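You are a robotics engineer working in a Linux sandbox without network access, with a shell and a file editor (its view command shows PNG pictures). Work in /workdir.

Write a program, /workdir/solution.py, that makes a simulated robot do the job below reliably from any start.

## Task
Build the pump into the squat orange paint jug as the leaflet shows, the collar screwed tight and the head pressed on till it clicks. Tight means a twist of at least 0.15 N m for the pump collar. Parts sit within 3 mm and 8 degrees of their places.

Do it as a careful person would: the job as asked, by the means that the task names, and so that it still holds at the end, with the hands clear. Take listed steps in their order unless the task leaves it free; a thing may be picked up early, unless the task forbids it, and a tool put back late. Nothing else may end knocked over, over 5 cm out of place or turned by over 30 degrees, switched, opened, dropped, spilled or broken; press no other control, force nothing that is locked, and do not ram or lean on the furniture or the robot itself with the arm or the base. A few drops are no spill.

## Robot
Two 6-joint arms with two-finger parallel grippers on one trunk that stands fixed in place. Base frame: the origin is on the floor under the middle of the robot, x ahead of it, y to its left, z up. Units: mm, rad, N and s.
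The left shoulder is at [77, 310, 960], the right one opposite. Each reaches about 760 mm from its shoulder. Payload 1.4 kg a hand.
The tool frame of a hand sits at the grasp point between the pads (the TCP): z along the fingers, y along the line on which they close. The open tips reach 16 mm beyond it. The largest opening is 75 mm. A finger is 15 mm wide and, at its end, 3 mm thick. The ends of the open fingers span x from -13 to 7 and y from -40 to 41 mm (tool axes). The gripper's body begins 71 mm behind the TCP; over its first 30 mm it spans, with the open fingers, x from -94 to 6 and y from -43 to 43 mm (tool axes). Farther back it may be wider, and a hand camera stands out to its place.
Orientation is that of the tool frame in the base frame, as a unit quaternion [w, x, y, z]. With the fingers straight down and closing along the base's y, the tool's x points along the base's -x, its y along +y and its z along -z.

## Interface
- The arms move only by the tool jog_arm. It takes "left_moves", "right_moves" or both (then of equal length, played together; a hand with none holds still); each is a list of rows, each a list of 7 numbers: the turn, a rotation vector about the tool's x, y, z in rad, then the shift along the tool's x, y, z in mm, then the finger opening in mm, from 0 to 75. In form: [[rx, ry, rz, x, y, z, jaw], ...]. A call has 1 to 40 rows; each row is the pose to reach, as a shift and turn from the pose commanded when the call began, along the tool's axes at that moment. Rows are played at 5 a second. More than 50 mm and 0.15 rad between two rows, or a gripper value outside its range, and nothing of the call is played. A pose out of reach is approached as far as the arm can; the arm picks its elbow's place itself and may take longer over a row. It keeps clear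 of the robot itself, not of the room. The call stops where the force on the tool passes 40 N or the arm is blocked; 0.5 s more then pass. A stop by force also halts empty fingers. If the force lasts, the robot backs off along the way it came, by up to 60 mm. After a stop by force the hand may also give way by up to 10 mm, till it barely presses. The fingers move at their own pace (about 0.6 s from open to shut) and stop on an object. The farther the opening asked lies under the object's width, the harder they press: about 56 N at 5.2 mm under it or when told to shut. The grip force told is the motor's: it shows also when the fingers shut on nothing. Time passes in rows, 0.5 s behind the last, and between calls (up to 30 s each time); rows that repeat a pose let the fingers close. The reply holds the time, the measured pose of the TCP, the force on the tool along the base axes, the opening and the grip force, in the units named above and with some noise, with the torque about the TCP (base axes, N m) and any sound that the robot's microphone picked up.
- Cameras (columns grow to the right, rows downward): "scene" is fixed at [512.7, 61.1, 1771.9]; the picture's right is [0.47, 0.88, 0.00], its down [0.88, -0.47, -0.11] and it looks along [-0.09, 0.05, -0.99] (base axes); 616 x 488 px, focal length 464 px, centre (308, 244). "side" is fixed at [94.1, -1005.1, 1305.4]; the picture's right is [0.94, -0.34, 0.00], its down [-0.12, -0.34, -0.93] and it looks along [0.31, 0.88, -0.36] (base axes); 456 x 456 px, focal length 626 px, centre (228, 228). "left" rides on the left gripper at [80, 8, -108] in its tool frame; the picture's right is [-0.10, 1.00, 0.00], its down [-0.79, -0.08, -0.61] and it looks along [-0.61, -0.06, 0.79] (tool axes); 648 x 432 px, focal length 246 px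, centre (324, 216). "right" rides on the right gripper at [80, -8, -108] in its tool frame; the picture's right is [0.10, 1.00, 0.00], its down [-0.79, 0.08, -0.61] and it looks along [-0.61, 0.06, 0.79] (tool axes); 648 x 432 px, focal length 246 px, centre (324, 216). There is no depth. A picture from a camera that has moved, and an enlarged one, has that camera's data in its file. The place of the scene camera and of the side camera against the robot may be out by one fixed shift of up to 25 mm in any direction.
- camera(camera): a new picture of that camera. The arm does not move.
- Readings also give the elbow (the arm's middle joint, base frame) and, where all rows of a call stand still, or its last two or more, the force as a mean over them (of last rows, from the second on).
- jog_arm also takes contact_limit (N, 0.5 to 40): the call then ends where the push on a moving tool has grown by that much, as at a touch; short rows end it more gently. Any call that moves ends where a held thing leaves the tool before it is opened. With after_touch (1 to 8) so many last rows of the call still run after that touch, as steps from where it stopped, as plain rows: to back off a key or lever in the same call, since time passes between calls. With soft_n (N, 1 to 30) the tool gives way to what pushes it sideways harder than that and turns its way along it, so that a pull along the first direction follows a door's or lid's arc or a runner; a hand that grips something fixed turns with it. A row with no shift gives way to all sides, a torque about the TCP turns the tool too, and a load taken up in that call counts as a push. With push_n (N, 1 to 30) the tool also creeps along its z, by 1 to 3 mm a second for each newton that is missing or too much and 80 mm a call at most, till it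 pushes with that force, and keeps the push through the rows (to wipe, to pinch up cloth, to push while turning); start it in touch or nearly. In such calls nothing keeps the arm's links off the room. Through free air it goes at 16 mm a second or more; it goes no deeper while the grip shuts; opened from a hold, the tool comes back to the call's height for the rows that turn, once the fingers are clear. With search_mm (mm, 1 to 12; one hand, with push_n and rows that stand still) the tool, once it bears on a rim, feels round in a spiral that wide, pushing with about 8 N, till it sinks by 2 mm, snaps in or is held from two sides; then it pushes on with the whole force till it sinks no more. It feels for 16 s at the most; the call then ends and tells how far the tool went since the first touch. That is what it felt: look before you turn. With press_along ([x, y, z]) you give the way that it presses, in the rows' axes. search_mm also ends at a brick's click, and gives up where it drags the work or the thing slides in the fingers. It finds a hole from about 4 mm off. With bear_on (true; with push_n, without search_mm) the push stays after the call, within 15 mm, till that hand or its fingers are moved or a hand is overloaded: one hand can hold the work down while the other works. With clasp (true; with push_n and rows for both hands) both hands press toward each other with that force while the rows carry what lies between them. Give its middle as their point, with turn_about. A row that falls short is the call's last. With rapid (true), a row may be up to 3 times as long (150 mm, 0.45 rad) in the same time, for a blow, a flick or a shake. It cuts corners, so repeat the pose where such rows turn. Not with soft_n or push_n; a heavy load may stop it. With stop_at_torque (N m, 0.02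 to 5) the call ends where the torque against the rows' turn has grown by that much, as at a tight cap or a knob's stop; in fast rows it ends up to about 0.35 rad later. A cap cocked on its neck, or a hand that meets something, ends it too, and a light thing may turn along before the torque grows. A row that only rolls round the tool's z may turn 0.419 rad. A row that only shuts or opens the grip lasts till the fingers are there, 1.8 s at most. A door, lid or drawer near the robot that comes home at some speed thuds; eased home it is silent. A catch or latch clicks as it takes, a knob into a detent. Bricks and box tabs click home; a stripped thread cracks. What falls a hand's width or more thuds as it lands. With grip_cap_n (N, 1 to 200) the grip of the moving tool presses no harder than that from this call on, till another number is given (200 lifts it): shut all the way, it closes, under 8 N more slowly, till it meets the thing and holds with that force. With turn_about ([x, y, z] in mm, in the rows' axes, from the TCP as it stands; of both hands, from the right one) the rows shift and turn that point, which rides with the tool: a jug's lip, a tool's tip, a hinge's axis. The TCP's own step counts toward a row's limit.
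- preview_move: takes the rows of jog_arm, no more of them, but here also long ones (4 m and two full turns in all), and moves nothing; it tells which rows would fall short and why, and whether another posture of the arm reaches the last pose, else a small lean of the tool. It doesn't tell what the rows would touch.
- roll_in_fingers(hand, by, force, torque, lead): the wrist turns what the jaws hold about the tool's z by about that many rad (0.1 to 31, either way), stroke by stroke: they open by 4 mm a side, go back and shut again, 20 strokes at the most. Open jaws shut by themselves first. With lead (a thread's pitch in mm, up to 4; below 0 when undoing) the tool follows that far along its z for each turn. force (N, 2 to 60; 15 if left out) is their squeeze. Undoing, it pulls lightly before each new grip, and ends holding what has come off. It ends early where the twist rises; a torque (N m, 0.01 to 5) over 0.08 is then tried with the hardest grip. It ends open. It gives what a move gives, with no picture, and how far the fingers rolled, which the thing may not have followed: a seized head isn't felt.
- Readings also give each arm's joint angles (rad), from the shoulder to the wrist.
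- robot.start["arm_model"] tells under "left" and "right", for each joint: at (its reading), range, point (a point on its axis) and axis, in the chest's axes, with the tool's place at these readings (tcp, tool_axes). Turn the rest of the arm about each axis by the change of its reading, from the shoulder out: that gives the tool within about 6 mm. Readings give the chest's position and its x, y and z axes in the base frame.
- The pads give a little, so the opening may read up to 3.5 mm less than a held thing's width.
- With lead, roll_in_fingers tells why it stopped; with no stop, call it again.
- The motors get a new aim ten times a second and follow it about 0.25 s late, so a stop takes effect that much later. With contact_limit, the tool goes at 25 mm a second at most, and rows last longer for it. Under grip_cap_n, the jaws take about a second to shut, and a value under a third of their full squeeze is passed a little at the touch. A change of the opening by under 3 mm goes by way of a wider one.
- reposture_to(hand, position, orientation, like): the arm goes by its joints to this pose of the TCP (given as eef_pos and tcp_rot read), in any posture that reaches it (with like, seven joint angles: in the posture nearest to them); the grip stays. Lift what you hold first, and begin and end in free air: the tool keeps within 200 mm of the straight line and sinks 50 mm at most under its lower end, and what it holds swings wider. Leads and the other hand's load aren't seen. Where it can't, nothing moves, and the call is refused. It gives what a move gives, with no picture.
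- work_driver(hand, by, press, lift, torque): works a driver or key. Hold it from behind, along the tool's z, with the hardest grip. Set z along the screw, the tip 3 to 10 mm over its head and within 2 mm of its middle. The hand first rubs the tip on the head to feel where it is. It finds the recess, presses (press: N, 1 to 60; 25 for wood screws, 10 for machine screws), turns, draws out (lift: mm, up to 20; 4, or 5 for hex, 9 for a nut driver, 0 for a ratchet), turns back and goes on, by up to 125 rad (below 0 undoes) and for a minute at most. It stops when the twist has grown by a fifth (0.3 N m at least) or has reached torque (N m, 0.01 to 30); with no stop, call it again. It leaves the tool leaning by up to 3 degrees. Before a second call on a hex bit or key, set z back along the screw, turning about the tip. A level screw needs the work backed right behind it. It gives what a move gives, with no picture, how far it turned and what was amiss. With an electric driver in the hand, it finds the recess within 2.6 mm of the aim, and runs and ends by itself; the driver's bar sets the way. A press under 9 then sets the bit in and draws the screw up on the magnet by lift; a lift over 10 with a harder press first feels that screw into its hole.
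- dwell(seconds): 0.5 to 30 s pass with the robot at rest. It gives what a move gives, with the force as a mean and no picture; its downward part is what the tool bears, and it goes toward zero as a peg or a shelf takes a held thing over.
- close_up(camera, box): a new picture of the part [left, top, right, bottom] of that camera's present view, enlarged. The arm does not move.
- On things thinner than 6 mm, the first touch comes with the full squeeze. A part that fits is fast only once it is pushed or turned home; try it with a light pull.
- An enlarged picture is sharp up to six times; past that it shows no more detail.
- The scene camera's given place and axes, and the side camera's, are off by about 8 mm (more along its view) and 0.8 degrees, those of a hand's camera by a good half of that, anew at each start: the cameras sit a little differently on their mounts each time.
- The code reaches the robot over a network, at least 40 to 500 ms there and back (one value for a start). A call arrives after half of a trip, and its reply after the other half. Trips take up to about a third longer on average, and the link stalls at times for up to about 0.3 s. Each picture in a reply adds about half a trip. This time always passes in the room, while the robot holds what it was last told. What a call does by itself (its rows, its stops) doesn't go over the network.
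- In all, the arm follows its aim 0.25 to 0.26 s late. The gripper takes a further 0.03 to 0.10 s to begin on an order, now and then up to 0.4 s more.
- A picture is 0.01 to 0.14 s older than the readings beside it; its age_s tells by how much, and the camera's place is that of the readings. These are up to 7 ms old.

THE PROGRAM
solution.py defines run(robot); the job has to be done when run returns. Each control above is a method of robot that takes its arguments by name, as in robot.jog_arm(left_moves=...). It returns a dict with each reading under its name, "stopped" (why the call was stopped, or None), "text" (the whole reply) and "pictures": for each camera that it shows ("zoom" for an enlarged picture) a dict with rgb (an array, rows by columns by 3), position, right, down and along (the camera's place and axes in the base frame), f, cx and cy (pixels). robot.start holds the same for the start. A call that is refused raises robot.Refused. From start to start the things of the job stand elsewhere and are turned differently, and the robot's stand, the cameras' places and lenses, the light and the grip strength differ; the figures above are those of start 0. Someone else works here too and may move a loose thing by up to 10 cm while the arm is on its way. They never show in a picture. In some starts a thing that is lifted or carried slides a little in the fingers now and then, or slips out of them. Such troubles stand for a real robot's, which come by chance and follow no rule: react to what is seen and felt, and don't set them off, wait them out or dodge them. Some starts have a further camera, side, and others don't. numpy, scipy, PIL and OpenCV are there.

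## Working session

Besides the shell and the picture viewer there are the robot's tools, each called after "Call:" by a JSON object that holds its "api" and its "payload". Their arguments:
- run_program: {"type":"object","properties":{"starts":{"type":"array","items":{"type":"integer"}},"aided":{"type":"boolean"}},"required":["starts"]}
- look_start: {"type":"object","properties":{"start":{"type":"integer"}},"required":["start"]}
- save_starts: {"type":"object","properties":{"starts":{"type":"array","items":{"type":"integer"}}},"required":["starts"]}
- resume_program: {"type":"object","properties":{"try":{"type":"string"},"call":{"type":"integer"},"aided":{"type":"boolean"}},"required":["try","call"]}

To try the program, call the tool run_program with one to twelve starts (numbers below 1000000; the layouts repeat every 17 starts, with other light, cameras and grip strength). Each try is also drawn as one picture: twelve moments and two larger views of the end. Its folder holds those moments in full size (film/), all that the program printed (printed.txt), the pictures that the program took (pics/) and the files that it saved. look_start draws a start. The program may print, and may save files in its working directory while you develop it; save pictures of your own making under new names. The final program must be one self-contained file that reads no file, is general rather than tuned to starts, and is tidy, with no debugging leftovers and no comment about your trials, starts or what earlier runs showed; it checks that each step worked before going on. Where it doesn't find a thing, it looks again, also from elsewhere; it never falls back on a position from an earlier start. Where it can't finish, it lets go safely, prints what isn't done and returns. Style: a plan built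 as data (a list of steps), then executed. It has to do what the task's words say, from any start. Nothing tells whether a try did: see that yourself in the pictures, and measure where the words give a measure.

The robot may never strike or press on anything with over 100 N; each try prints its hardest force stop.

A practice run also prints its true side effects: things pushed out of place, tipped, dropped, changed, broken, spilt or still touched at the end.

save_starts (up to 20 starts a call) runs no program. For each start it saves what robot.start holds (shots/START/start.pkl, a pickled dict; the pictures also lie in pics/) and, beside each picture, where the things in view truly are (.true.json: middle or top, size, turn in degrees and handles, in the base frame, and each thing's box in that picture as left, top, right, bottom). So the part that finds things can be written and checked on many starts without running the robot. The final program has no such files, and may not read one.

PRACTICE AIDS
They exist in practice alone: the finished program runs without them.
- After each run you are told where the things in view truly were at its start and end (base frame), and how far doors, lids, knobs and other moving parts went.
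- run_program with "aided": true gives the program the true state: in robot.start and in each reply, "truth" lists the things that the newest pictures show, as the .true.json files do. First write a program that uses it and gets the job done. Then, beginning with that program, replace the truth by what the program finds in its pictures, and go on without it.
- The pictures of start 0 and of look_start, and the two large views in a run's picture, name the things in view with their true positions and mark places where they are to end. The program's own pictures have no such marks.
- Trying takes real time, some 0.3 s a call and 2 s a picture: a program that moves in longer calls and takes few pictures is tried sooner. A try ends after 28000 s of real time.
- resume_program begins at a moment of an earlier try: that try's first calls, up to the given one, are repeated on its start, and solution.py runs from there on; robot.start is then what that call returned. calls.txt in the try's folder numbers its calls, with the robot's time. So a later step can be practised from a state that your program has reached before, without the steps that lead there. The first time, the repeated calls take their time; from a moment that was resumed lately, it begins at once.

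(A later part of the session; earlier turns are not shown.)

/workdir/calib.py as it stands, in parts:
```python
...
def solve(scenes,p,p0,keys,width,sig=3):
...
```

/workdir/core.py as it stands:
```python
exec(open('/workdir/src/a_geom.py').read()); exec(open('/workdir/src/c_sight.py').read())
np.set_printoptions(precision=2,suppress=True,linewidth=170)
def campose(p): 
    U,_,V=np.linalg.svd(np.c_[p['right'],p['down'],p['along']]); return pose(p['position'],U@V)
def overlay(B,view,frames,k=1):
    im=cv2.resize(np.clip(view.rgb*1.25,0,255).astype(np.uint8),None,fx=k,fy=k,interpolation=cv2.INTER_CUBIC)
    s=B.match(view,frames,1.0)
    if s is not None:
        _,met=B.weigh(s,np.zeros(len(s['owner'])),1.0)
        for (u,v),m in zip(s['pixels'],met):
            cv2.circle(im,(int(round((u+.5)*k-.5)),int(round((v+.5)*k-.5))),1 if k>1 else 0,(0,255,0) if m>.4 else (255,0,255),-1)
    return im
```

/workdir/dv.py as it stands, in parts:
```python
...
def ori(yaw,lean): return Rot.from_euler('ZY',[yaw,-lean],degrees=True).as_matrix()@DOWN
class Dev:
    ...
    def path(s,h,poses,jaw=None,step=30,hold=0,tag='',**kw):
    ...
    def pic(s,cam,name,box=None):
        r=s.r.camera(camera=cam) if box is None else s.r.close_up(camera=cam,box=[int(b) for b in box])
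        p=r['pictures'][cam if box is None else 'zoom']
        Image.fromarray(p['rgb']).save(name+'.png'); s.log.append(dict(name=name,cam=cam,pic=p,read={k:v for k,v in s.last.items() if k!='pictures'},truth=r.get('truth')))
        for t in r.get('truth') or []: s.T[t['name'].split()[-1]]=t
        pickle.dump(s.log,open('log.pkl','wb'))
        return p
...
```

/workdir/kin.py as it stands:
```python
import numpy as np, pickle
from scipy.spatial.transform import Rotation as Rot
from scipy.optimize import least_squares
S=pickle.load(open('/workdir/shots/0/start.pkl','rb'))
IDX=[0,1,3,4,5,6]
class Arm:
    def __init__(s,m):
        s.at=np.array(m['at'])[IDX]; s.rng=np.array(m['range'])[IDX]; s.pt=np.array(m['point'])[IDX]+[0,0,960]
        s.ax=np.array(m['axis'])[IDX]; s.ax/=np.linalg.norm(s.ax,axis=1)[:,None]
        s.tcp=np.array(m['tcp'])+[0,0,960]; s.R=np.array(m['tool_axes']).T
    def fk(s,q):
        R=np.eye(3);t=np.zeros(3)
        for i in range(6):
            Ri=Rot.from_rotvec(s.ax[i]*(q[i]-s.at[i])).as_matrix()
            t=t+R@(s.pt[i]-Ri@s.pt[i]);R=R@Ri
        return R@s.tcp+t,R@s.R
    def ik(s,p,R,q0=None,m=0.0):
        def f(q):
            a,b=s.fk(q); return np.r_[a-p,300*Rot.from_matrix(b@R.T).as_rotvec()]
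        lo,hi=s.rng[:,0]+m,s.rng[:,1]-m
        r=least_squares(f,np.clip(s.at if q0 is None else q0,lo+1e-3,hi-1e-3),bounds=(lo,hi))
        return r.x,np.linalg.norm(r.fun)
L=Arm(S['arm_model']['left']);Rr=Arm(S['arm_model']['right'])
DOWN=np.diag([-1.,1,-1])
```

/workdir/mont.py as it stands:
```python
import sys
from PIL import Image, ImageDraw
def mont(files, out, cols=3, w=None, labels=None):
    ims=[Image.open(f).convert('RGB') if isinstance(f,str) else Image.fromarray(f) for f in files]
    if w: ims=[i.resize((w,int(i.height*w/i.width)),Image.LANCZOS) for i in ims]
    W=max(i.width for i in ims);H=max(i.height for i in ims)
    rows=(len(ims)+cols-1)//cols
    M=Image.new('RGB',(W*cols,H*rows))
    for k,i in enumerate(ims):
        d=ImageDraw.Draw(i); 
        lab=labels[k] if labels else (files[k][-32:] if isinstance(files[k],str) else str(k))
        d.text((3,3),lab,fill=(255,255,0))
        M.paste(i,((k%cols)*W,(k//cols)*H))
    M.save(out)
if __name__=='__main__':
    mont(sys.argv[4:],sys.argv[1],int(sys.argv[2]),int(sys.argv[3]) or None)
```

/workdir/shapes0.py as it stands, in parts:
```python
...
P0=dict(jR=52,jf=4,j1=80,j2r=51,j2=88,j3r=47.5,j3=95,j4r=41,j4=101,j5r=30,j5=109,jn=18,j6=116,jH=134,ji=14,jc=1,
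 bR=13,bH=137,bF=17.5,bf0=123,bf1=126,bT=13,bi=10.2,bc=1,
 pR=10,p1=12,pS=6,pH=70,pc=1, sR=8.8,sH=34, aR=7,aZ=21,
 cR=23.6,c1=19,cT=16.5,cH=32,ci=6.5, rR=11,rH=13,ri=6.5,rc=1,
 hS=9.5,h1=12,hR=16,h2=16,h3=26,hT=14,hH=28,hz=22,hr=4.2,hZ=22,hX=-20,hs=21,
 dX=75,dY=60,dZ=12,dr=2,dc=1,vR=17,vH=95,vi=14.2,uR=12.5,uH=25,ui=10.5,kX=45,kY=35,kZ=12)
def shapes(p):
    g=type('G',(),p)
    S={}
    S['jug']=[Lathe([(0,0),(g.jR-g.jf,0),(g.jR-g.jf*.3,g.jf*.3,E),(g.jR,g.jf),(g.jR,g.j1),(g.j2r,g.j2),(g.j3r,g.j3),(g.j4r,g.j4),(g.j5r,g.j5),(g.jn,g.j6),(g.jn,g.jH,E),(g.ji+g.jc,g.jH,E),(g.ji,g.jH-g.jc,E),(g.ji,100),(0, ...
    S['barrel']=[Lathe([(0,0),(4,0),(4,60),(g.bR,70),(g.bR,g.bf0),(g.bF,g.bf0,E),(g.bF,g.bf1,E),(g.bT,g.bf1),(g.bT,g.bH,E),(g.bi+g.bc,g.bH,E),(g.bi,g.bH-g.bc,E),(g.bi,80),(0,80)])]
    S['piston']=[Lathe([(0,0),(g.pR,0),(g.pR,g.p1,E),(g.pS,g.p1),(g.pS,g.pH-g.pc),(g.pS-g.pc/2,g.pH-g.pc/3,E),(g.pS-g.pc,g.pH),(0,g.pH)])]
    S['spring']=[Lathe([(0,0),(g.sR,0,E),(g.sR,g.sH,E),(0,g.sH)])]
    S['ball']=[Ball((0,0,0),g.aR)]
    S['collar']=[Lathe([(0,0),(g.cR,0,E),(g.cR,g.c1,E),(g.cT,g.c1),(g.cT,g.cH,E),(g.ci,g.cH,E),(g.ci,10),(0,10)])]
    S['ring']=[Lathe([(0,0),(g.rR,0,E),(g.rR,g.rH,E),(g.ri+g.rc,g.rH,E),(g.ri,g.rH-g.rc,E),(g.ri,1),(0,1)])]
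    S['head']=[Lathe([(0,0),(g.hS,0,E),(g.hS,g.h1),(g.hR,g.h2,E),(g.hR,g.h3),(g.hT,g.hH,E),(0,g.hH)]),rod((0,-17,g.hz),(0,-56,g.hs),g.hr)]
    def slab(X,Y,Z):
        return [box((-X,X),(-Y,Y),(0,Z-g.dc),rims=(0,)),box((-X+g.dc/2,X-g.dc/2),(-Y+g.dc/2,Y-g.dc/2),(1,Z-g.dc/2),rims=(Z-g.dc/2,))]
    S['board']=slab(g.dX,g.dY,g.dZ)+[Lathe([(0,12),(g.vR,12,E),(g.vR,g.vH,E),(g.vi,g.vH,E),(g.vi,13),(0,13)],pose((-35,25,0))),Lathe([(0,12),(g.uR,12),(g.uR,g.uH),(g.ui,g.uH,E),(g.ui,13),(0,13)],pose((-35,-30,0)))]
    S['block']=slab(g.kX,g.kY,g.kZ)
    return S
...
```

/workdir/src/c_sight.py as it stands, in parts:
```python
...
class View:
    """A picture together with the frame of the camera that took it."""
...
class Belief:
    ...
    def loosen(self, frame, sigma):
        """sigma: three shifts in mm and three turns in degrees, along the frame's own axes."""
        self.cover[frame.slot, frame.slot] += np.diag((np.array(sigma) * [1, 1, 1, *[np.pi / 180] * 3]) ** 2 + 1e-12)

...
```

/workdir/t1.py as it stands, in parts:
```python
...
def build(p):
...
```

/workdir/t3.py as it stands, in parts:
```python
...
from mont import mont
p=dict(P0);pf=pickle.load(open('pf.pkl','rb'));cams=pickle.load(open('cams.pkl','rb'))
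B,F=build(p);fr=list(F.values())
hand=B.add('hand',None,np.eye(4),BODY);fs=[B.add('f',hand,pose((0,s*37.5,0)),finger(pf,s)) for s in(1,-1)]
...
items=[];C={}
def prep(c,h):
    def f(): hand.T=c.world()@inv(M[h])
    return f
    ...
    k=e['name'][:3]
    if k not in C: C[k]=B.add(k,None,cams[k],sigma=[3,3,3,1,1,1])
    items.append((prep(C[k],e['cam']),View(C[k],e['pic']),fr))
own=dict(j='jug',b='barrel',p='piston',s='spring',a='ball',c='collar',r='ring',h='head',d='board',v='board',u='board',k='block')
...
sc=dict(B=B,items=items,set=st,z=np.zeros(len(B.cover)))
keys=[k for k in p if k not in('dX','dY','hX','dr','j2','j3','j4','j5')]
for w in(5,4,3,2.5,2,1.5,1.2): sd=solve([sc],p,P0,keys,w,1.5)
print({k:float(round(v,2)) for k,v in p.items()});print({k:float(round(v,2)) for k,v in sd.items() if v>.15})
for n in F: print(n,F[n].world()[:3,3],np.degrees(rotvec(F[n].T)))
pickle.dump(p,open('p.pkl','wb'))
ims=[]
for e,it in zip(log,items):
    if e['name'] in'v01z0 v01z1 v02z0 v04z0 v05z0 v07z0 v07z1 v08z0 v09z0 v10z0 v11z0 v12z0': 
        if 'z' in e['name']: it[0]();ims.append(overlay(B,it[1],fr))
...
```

View /workdir/v/a.png

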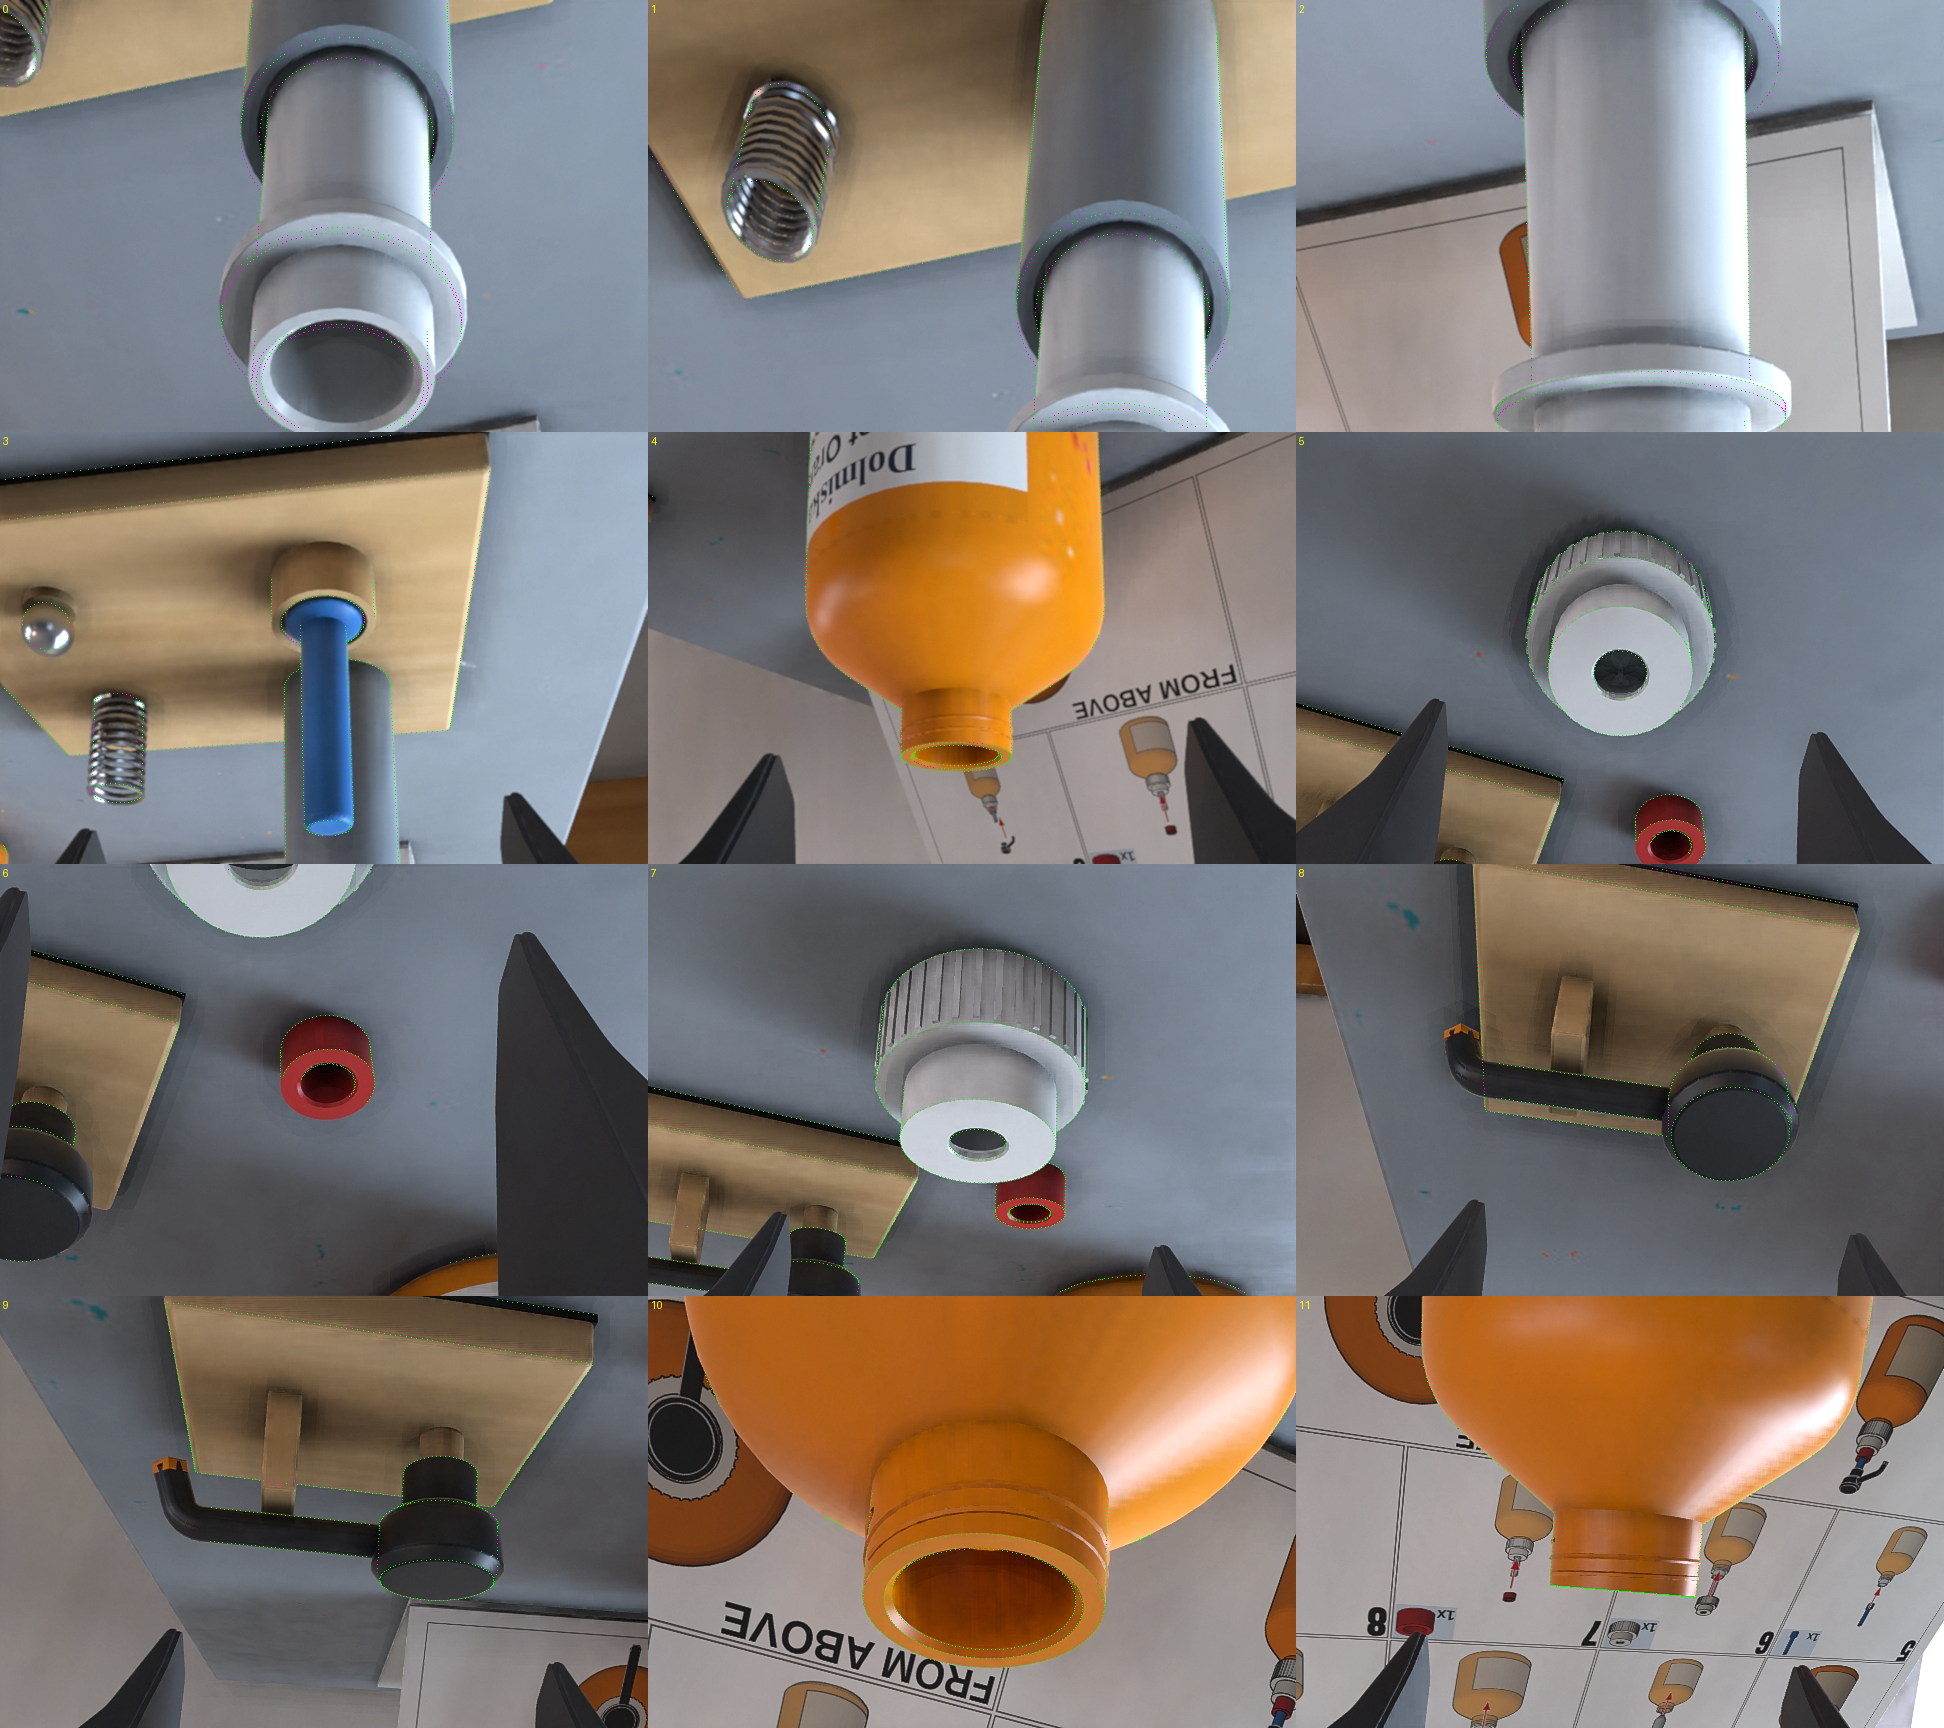

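```bash
cd /workdir; python3 - <<'EOF'
s=open('shapes0.py').read()
s=s.replace("(g.hR,g.h2,E),(g.hR,g.h3),(g.hT,g.hH,E)","(g.hR,g.h2,E),(g.hB,g.h3,E),(g.hT,g.hH,E)").replace("hS=9.5,","hS=9.5,hB=16.4,")
open('shapes0.py','w').write(s)
s=open('t3.py').read()
s=s.replace("p=dict(P0);","p=pickle.load(open('p.pkl','rb'));p.update(bR=13.5,bT=13.5,bH=137,bf0=122,bf1=125,bi=10.5,bc=1,vi=15,vR=17.8,vH=95,hB=16.4,h3=24,hR=14.7,aR=7,aZ=21,sR=8.7,sH=33.7,pR=10,p1=14,ui=11,rc=1,pH=70);P0=dict(p);")
s=s.replace("B,F=build(p);","B,F=build(p);B.loosen(F['barrel'],[.7,.7,0,.6,.6,0]);")
s=s.replace("C[k]=B.add(k,None,cams[k],sigma=[3,3,3,1,1,1])","C[k]=B.add(k,None,cams[k],sigma=[3,3,3,1,1,1]);C0=campose(e['pic'])")
s=s.replace("items.append((prep(C[k],e['cam']),View(C[k],e['pic']),fr))","c=B.add('c',C[k],inv(C0)@campose(e['pic']));items.append((prep(c,e['cam']),View(c,e['pic']),fr))\n    if np.abs(c.T[:3,3]).max()>.15: print(e['name'],c.T[:3,3])")
s=s.replace("keys=[k for k in p if k not in('dX','dY','hX','dr','j2','j3','j4','j5')]","keys=[k for k in p if k[0] in 'bhpvu' and k not in('hX','hZ')]+['sR','sH','rc','ri']")
s=s.replace("for w in(5,4,3,2.5,2,1.5,1.2): sd=solve([sc],p,P0,keys,w,1.5)","for w in(5,4,3): solve([sc],p,P0,['rc'],w,.1)\nfor w in(3,2.5,2,1.5): sd=solve([sc],p,P0,keys,w,.7)")
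s=s.replace("open('p.pkl','wb')","open('p2.pkl','wb')").replace("v01z0 v01z1 v02z0 v04z0 v05z0 v07z0 v07z1 v08z0 v09z0 v10z0 v11z0 v12z0","v01z0 v03z0 v02z0 v04z1 v09z0 v10z0")
open('t3.py','w').write(s)
EOF
time python3 t3.py
```

```text
width 5 met 1.028 rms mm 1.035 step 0.24
width 4 met 1.022 rms mm 0.738 step 0.17
width 3 met 1.000 rms mm 0.547 step 0.12
width 3 met 1.002 rms mm 0.545 step 0.70
width 2.5 met 0.986 rms mm 0.462 step 0.28
width 2 met 0.983 rms mm 0.366 step 0.15
width 1.5 met 0.952 rms mm 0.323 step 0.18
{'jR': 52.24, 'jf': 7.58, 'j1': 80.58, 'j2r': 51.59, 'j2': 88.0, 'j3r': 47.75, 'j3': 95.0, 'j4r': 40.45, 'j4': 101.0, 'j5r': 28.99, 'j5': 109.0, 'jn': 18.92, 'j6': 116.42, 'jH': 134.45, 'ji': 14.44, 'jc': 1.12, 'bR': 13.52, 'bH': 137.05, 'bF': 18.22, 'bf0': 122.95, 'bf1': 125.38, 'bT': 13.16, 'bi': 11.16, 'bc': 0.72, 'pR': 10.5, 'p1': 13.7, 'pS': 5.91, 'pH': 70.69, 'pc': 1.32, 'sR': 8.56, 'sH': 33.24, 'aR': 7.0, 'aZ': 21.0, 'cR': 24.09, 'c1': 18.37, 'cT': 17.56, 'cH': 31.82, 'ci': 6.42, 'rR': 11.37, 'rH': 12.94, 'ri': 6.56, 'rc': 0.25, 'hS': 9.26, 'h1': 10.24, 'hR': 14.1, 'h2': 13.24, 'h3': 25.01, 'hT': 14.12, 'hH': 27.94, 'hz': 19.08, 'hr': 3.91, 'hZ': 22.15, 'hX': -20.0, 'hs': 18.95, 'dX': 75.0, 'dY': 60.0, 'dZ': 11.9, 'dr': 2.0, 'dc': 0.55, 'vR': 17.8, 'vH': 95.31, 'vi': 14.72, 'uR': 13.34, 'uH': 25.73, 'ui': 10.86, 'kX': 45.03, 'kY': 34.96, 'kZ': 11.72, 'hB': 16.28}
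{'h1': 0.16}
jug [612.44 -80.85 740.  ] [  0.   0. -88.]
board [470.92 150.05 740.  ] [  0.    -0.   -96.04]
collar [ 442.04 -209.6   740.  ] [-0. -0. -0.]
ring [ 507.6  -175.42  740.  ] [-0. -0. -0.]
block [ 531.07 -261.2   740.  ] [ -0.    -0.   -94.16]
barrel [496.94 182.77 752.01] [-1.33  0.04  0.  ]
piston [444.54 187.92 752.  ] [-0.05 -0.37  0.  ]
spring [491.59 106.87 752.  ] [-0.61 -0.93 -0.01]
ball [436.33 113.57 761.  ] [-0. -0.  0.]
head [ 532.3  -241.28  762.15] [-0.55 -0.01 90.37]
real	1m57.471s
user	2m13.136s
sys	0m1.349s
```

View /workdir/v/a.png

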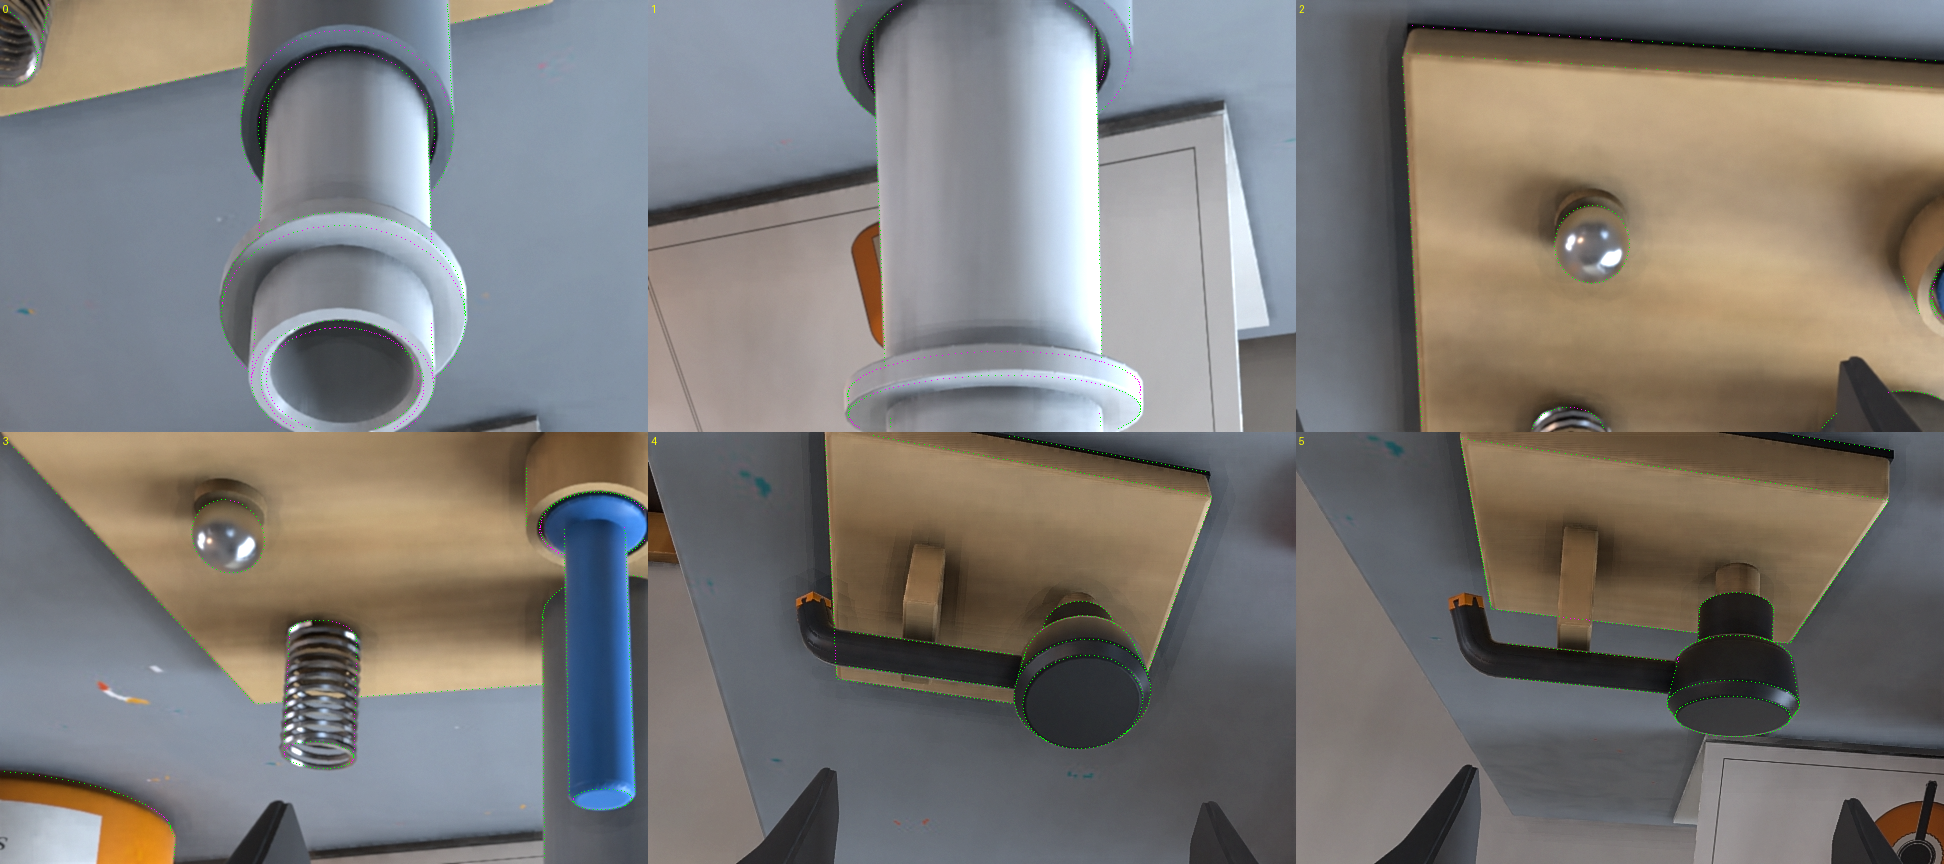

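```bash
cd /workdir
cat > solution.py <<'EOF'
import sys; sys.path.insert(0,'/workdir')
from dv import *
def run(robot):
    D=Dev(robot); c=lambda n: np.array(D.T[n]['centre']); rng=np.random.default_rng(1); rec=[]
    def go(h,p,R,tag,pic=False,hold=0):
        r=D.go(h,p,R,hold=hold)
        rec.append(dict(h=h,tag=tag,cmd=(np.array(p,float),R),read={k:v for k,v in r.items() if k not in('pictures','truth')}))
        if 'out of reach' in r['text'] or r['stopped']: print(tag,'short',r['stopped'])
        if pic: D.pic(h,'%s%03d'%(h,len(rec)))
    D.go('right',[280,-400,980],ori(0,10)); D.go('left',[400,200,980],ori(-20,30))
    h='left'; R=ori(-37,55); p0=c('jug')+[-20,20,125]
    go(h,p0+[0,0,30],R,'in',hold=3)
    rad=np.array([.8,-.6,0]);tan=np.array([.6,.8,0])
    for name,ax in(('z',np.array([0,0,1.])),('rad',rad),('tan',tan)):
        for k,s in enumerate([12,8,4,2,0,-2,-4,-8,-6,-4,-2,0,2,4,8,6,4,2,0]):
            go(h,p0+ax*s,R,name,pic=s in(8,0,-8),hold=0)
    for k in range(3):
        r=robot.dwell(seconds=1); rec.append(dict(h=h,tag='dwell',cmd=(p0,R),read={k:v for k,v in r.items() if k not in('pictures','truth')}))
    for h,sg in(('left',1),('right',-1)):
        for k in range(14):
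            az=-sg*rng.uniform(5,40); lean=rng.uniform(15,55); r=rng.uniform(330,420)+lean*3.2; z=rng.uniform(945,985) if h=='left' else rng.uniform(920,960)
            p=np.array([60+r*np.cos(np.radians(az)),sg*300+r*np.sin(np.radians(az)),z])
            go(h,p,ori(az+rng.uniform(-25,25),lean),'rand',pic=True,hold=2)
        D.go(h,[280,sg*400,980],ori(0,10))
    pickle.dump((rec,robot.start['arm_model'],robot.start['truth']),open('rec.pkl','wb'))
EOF
```

```text
(no output)
```

Call:
{"api": "run_program", "payload": {"starts": [2], "aided": true}}

```text
start 2: the program ran to its end; ended at 146 s after 139 calls; force stops 0; side effects: none; picture: runs/007_start2/film.png
truly, at the start (base frame, mm): squat paint jug middle [601.0, -59.0, 807.0], turned -59.0 degrees; pump barrel middle [483.0, 197.0, 820.0], turned -71.0 degrees; valve ball middle [456.0, 108.0, 761.0], turned -161.0 degrees; pump spring middle [508.0, 126.0, 769.0], turned -161.0 degrees; pump piston middle [431.0, 179.0, 787.0], turned -161.0 degrees; dose ring middle [445.0, -314.0, 746.0], turned 158.0 degrees; pump collar middle [460.0, -72.0, 756.0], turned -90.0 degrees; pump head middle [505.0, -241.0, 776.0], turned -6.0 degrees; drying board middle [471.0, 156.0, 787.0], turned -71.0 degrees; peg block middle [505.0, -234.0, 758.0], turned -96.0 degrees
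truly, at the end (base frame, mm): squat paint jug middle [601.0, -59.0, 807.0], turned -59.0 degrees; pump barrel middle [483.0, 197.0, 820.0], turned -71.0 degrees; valve ball middle [456.0, 108.0, 761.0], turned -161.0 degrees; pump spring middle [508.0, 126.0, 769.0], turned -161.0 degrees; pump piston middle [431.0, 179.0, 787.0], turned -161.0 degrees; dose ring middle [445.0, -314.0, 746.0], turned 158.0 degrees; pump collar middle [460.0, -72.0, 756.0], turned -90.0 degrees; pump head middle [505.0, -241.0, 776.0], turned -6.0 degrees; peg block middle [505.0, -234.0, 758.0], turned -96.0 degrees; drying board middle [471.0, 156.0, 787.0], turned -71.0 degrees
```

```bash
cd /workdir; d=$(ls -d runs/* | tail -1); cat > t4.py <<EOF
import pickle
from kin import Arm,IDX
from dv import *
rec,am,truth=pickle.load(open('$d/rec.pkl','rb'))
A=Arm(am['left']);q=None
for e in rec:
    if e['tag']=='rand':break
    r=e['read'];qc,_=A.ik(*e['cmd'],q);q=qc
    qmeas=np.array(r['left_joint angles'])[IDX]
    if e['tag']=='in': print(qc,A.fk(qmeas)[0]-r['left_eef_pos']);q0=qc
    print('%-4s'%e['tag'],'cmd',np.round((qc-q0)*1000).astype(int),'cmd-meas',np.round((qc-qmeas)*1000).astype(int),'dp',np.round(np.array(r['left_eef_pos'])-e['cmd'][0],1),np.round(r['left_contact_force']).astype(int))
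EOF
python3 t4.py
```

```text
[ 0.56  0.74  1.14  0.3   1.5  -0.05] [-0.24 -0.08 -0.13]
in   cmd [0 0 0 0 0 0] cmd-meas [ 2  9 -2 -4 -8 -3] dp [0.6 2.6 4.1] [-1  1  1]
z    cmd [  0   9  56 -65   0   0] cmd-meas [  2   9  18 -13  -8  -3] dp [ 2.6  1.3 10.2] [ 1 -1  1]
z    cmd [  0  12  68 -79   0   0] cmd-meas [  2  11  13 -14  -8  -3] dp [1.8 1.4 9.8] [1 0 1]
z    cmd [  0  15  79 -93   0   0] cmd-meas [  2  14  12 -13  -8  -1] dp [ 1.8  1.3 10.7] [ 3 -1  1]
z    cmd [   0   16   84 -100    0    0] cmd-meas [  2  13   8 -11  -8  -1] dp [1.8 1.9 9.5] [1 0 1]
z    cmd [   0   18   90 -107    0    0] cmd-meas [  2  13  11 -11  -8  -1] dp [ 1.8  1.8 10.3] [0 0 1]
z    cmd [   0   19   95 -114    0    0] cmd-meas [ 2 13  9 -9 -8 -1] dp [1.8 1.3 9.9] [0 0 0]
z    cmd [   0   21  100 -121    0    0] cmd-meas [ 0 15  2 -8 -8 -3] dp [0.9 1.6 8.4] [1 0 1]
z    cmd [   0   25  110 -134    0    0] cmd-meas [ 2 19 -1 -5 -8 -3] dp [0.7 1.9 9.5] [-1  0  1]
z    cmd [   0   23  105 -128    0    0] cmd-meas [ 2 15 -6  1 -8 -1] dp [0.8 2.1 6.9] [-1  1  1]
z    cmd [   0   21  100 -121    0    0] cmd-meas [  2  13 -11   8  -8  -1] dp [0.6 1.8 5. ] [-1  0  1]
z    cmd [   0   19   95 -114    0    0] cmd-meas [  2  11 -14  10  -8  -1] dp [0.  2.3 2.2] [-4  4 -1]
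z    cmd [   0   18   90 -107    0    0] cmd-meas [  0  10 -17  11  -8  -1] dp [-0.5  2.2  0.5] [-2  2 -1]
z    cmd [   0   16   84 -100    0    0] cmd-meas [  2   8 -18  12  -8  -1] dp [-0.4  2.4 -0.4] [-2  1 -1]
z    cmd [  0  15  79 -93   0   0] cmd-meas [  2   9 -14  12  -8  -1] dp [0.2 1.9 0.6] [1 0 0]
z    cmd [  0  12  68 -79   0   0] cmd-meas [  0   6 -16  11  -8  -1] dp [-0.5  2.1 -2.4] [-2  2 -1]
z    cmd [  0  13  73 -86   0   0] cmd-meas [  2   5 -10   4  -8  -1] dp [-0.3  2.2 -0.6] [-1  0  1]
z    cmd [  0  15  79 -93   0   0] cmd-meas [ 0  7 -5 -2 -8 -1] dp [-0.4  2.   1.2] [-2  1  0]
z    cmd [   0   16   84 -100    0    0] cmd-meas [ 0  8  0 -6 -8 -1] dp [0.2 1.7 3.8] [0 0 1]
z    cmd [   0   18   90 -107    0    0] cmd-meas [ 0 10  6 -8 -8 -1] dp [0.8 1.4 6.4] [1 0 0]
rad  cmd [  2  73  -8 -66   2   1] cmd-meas [  4  14 -16   9  -7   0] dp [0.4 3.5 3.5] [-8  4 -2]
rad  cmd [  1  54  26 -80   1   1] cmd-meas [ 1 -3  1  0 -7  0] dp [ 1.6  1.7 -1.3] [ 2 -2  1]
rad  cmd [  1  36  58 -94   1   0] cmd-meas [  0 -18   5  -9  -8  -1] dp [ 0.6  2.  -9.8] [ 4 -3  1]
rad  cmd [   0   27   74 -101    0    0] cmd-meas [  0 -14   2  -7  -8  -1] dp [-0.1  1.8 -9. ] [ 4 -2  0]
rad  cmd [   0   18   90 -107    0    0] cmd-meas [  0 -16   6  -8  -8  -1] dp [ 0.3  1.5 -8.6] [ 7 -5  0]
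rad  cmd [   0    9  105 -114    0    0] cmd-meas [ -1 -18   8  -8  -8  -1] dp [ 0.3  1.  -9.1] [ 6 -3 -1]
rad  cmd [  -1    0  120 -120   -1    0] cmd-meas [ -1 -20  11 -10  -9  -2] dp [ 0.7  0.7 -8.8] [ 4 -3  0]
rad  cmd [  -1  -17  149 -132   -1   -1] cmd-meas [ -1 -18  10  -8  -9  -2] dp [ 0.4  0.8 -8.9] [ 3 -2  1]
rad  cmd [  -1   -9  135 -126   -1   -1] cmd-meas [ 1 -9 -5 -2 -9 -2] dp [-1.1  2.2 -9.1] [ 1 -1  0]
rad  cmd [  -1    0  120 -120   -1    0] cmd-meas [ -1  -3 -17   4  -9  -2] dp [-2.   2.6 -7.5] [-3  2  0]
rad  cmd [   0    9  105 -114    0    0] cmd-meas [ -1   6 -14   6  -8  -1] dp [-1.   2.1 -1.4] [-4  2  0]
rad  cmd [   0   18   90 -107    0    0] cmd-meas [  0  15 -10   8  -8  -1] dp [0.2 1.5 5.2] [-4  3 -1]
rad  cmd [   0   27   74 -101    0    0] cmd-meas [  0  17 -12   7  -8  -1] dp [0.2 1.5 6. ] [-5  3 -1]
rad  cmd [  1  36  58 -94   1   0] cmd-meas [  0  16 -13   7  -8  -1] dp [0.4 1.6 6.1] [-4  4  0]
rad  cmd [  1  54  26 -80   1   1] cmd-meas [  1  16 -18  11  -7   0] dp [-0.2  2.2  5. ] [-4  3 -1]
rad  cmd [  1  45  42 -87   1   1] cmd-meas [ 1  9 -2  4 -7 -1] dp [1.3 0.7 5.2] [ 0  1 -1]
rad  cmd [  1  36  58 -94   1   0] cmd-meas [ 0  0  8 -2 -8 -1] dp [2.2 0.2 3.1] [ 1 -1  1]
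rad  cmd [   0   27   74 -101    0    0] cmd-meas [ 0 -9  7 -7 -8 -1] dp [ 0.9  1.1 -3.8] [ 2 -1  0]
rad  cmd [   0   18   90 -107    0    0] cmd-meas [  0 -15   2  -6  -8  -1] dp [ 0.   1.4 -9.2] [ 4 -2  0]
tan  cmd [ -23   23   80 -102  -19  -13] cmd-meas [ -3 -10  -7   1  -8  -3] dp [-2.1  0.5 -9.4] [ 1 -1  0]
tan  cmd [ -16   21   84 -104  -13   -9] cmd-meas [  1 -12  -4  -3  -3   1] dp [-0.5  2.2 -9.2] [2 0 0]
tan  cmd [  -8   19   87 -106   -6   -4] cmd-meas [  4 -14  -1  -5   0   5] dp [ 0.4  3.  -9.1] [ 3 -1  0]
tan  cmd [  -4   18   88 -106   -3   -2] cmd-meas [  1 -14   0  -6   2   6] dp [-0.3  1.7 -8.8] [ 3 -2 -1]
tan  cmd [   0   18   90 -107    0    0] cmd-meas [  3 -15   2  -6   3   6] dp [ 0.2  1.9 -9. ] [ 2  0 -1]
tan  cmd [   4   17   91 -108    3    2] cmd-meas [  4 -14   3  -7   2   6] dp [ 0.6  2.  -8.3] [ 6 -3  0]
tan  cmd [   8   16   92 -109    6    4] cmd-meas [  3 -15   2  -6   2   7] dp [ 0.   1.8 -8.8] [ 4 -3  0]
tan  cmd [  16   15   94 -110   13    9] cmd-meas [  3 -16   5  -7   4   8] dp [ 0.5  2.2 -8.5] [ 3 -2  0]
tan  cmd [  12   16   93 -109   10    7] cmd-meas [  2 -15   3  -6   1   6] dp [-0.3  1.4 -8.4] [ 2 -1 -1]
tan  cmd [   8   16   92 -109    6    4] cmd-meas [ -2 -13   1  -4  -3   3] dp [-1.3  0.  -8.2] [ 5 -3  0]
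tan  cmd [   4   17   91 -108    3    2] cmd-meas [ -3 -12   0  -5  -5   1] dp [-1.7 -0.6 -8.4] [ 2 -2  0]
tan  cmd [   0   18   90 -107    0    0] cmd-meas [ -5 -11  -1  -2  -8  -1] dp [-2.  -0.7 -8.4] [ 2 -2  0]
tan  cmd [  -4   18   88 -106   -3   -2] cmd-meas [ -4 -10  -3  -2  -9  -1] dp [-1.7 -0.1 -8.6] [ 1 -1  0]
tan  cmd [  -8   19   87 -106   -6   -4] cmd-meas [ -3 -10  -4  -1  -8  -4] dp [-1.7  0.4 -8.5] [ 0  0 -1]
tan  cmd [ -16   21   84 -104  -13   -9] cmd-meas [-2 -8 -7  1 -8 -3] dp [-1.8  0.8 -8.6] [-1  0  0]
tan  cmd [ -12   20   85 -105  -10   -7] cmd-meas [ -2 -11  -6   0  -7  -1] dp [-1.1  1.4 -8.2] [-2  1 -1]
tan  cmd [  -8   19   87 -106   -6   -4] cmd-meas [  1 -10  -4  -1  -3   1] dp [-0.1  2.1 -8.2] [ 1 -1 -1]
tan  cmd [  -4   18   88 -106   -3   -2] cmd-meas [  5 -10  -2  -2   0   4] dp [ 0.3  3.  -7.9] [ 2 -1  0]
tan  cmd [   0   18   90 -107    0    0] cmd-meas [  3 -11   0  -2   1   4] dp [ 0.1  1.9 -7.9] [ 2 -1 -1]
dwell cmd [   0   18   90 -107    0    0] cmd-meas [  2 -11   0  -2   1   6] dp [ 0.   1.8 -7.9] [ 1 -1 -1]
dwell cmd [   0   18   90 -107    0    0] cmd-meas [  2 -11   0  -2   1   4] dp [ 0.   1.7 -7.8] [ 3 -2  0]
dwell cmd [   0   18   90 -107    0    0] cmd-meas [  2 -11   0  -2   1   4] dp [-0.1  1.7 -7.7] [ 2  0 -1]
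```

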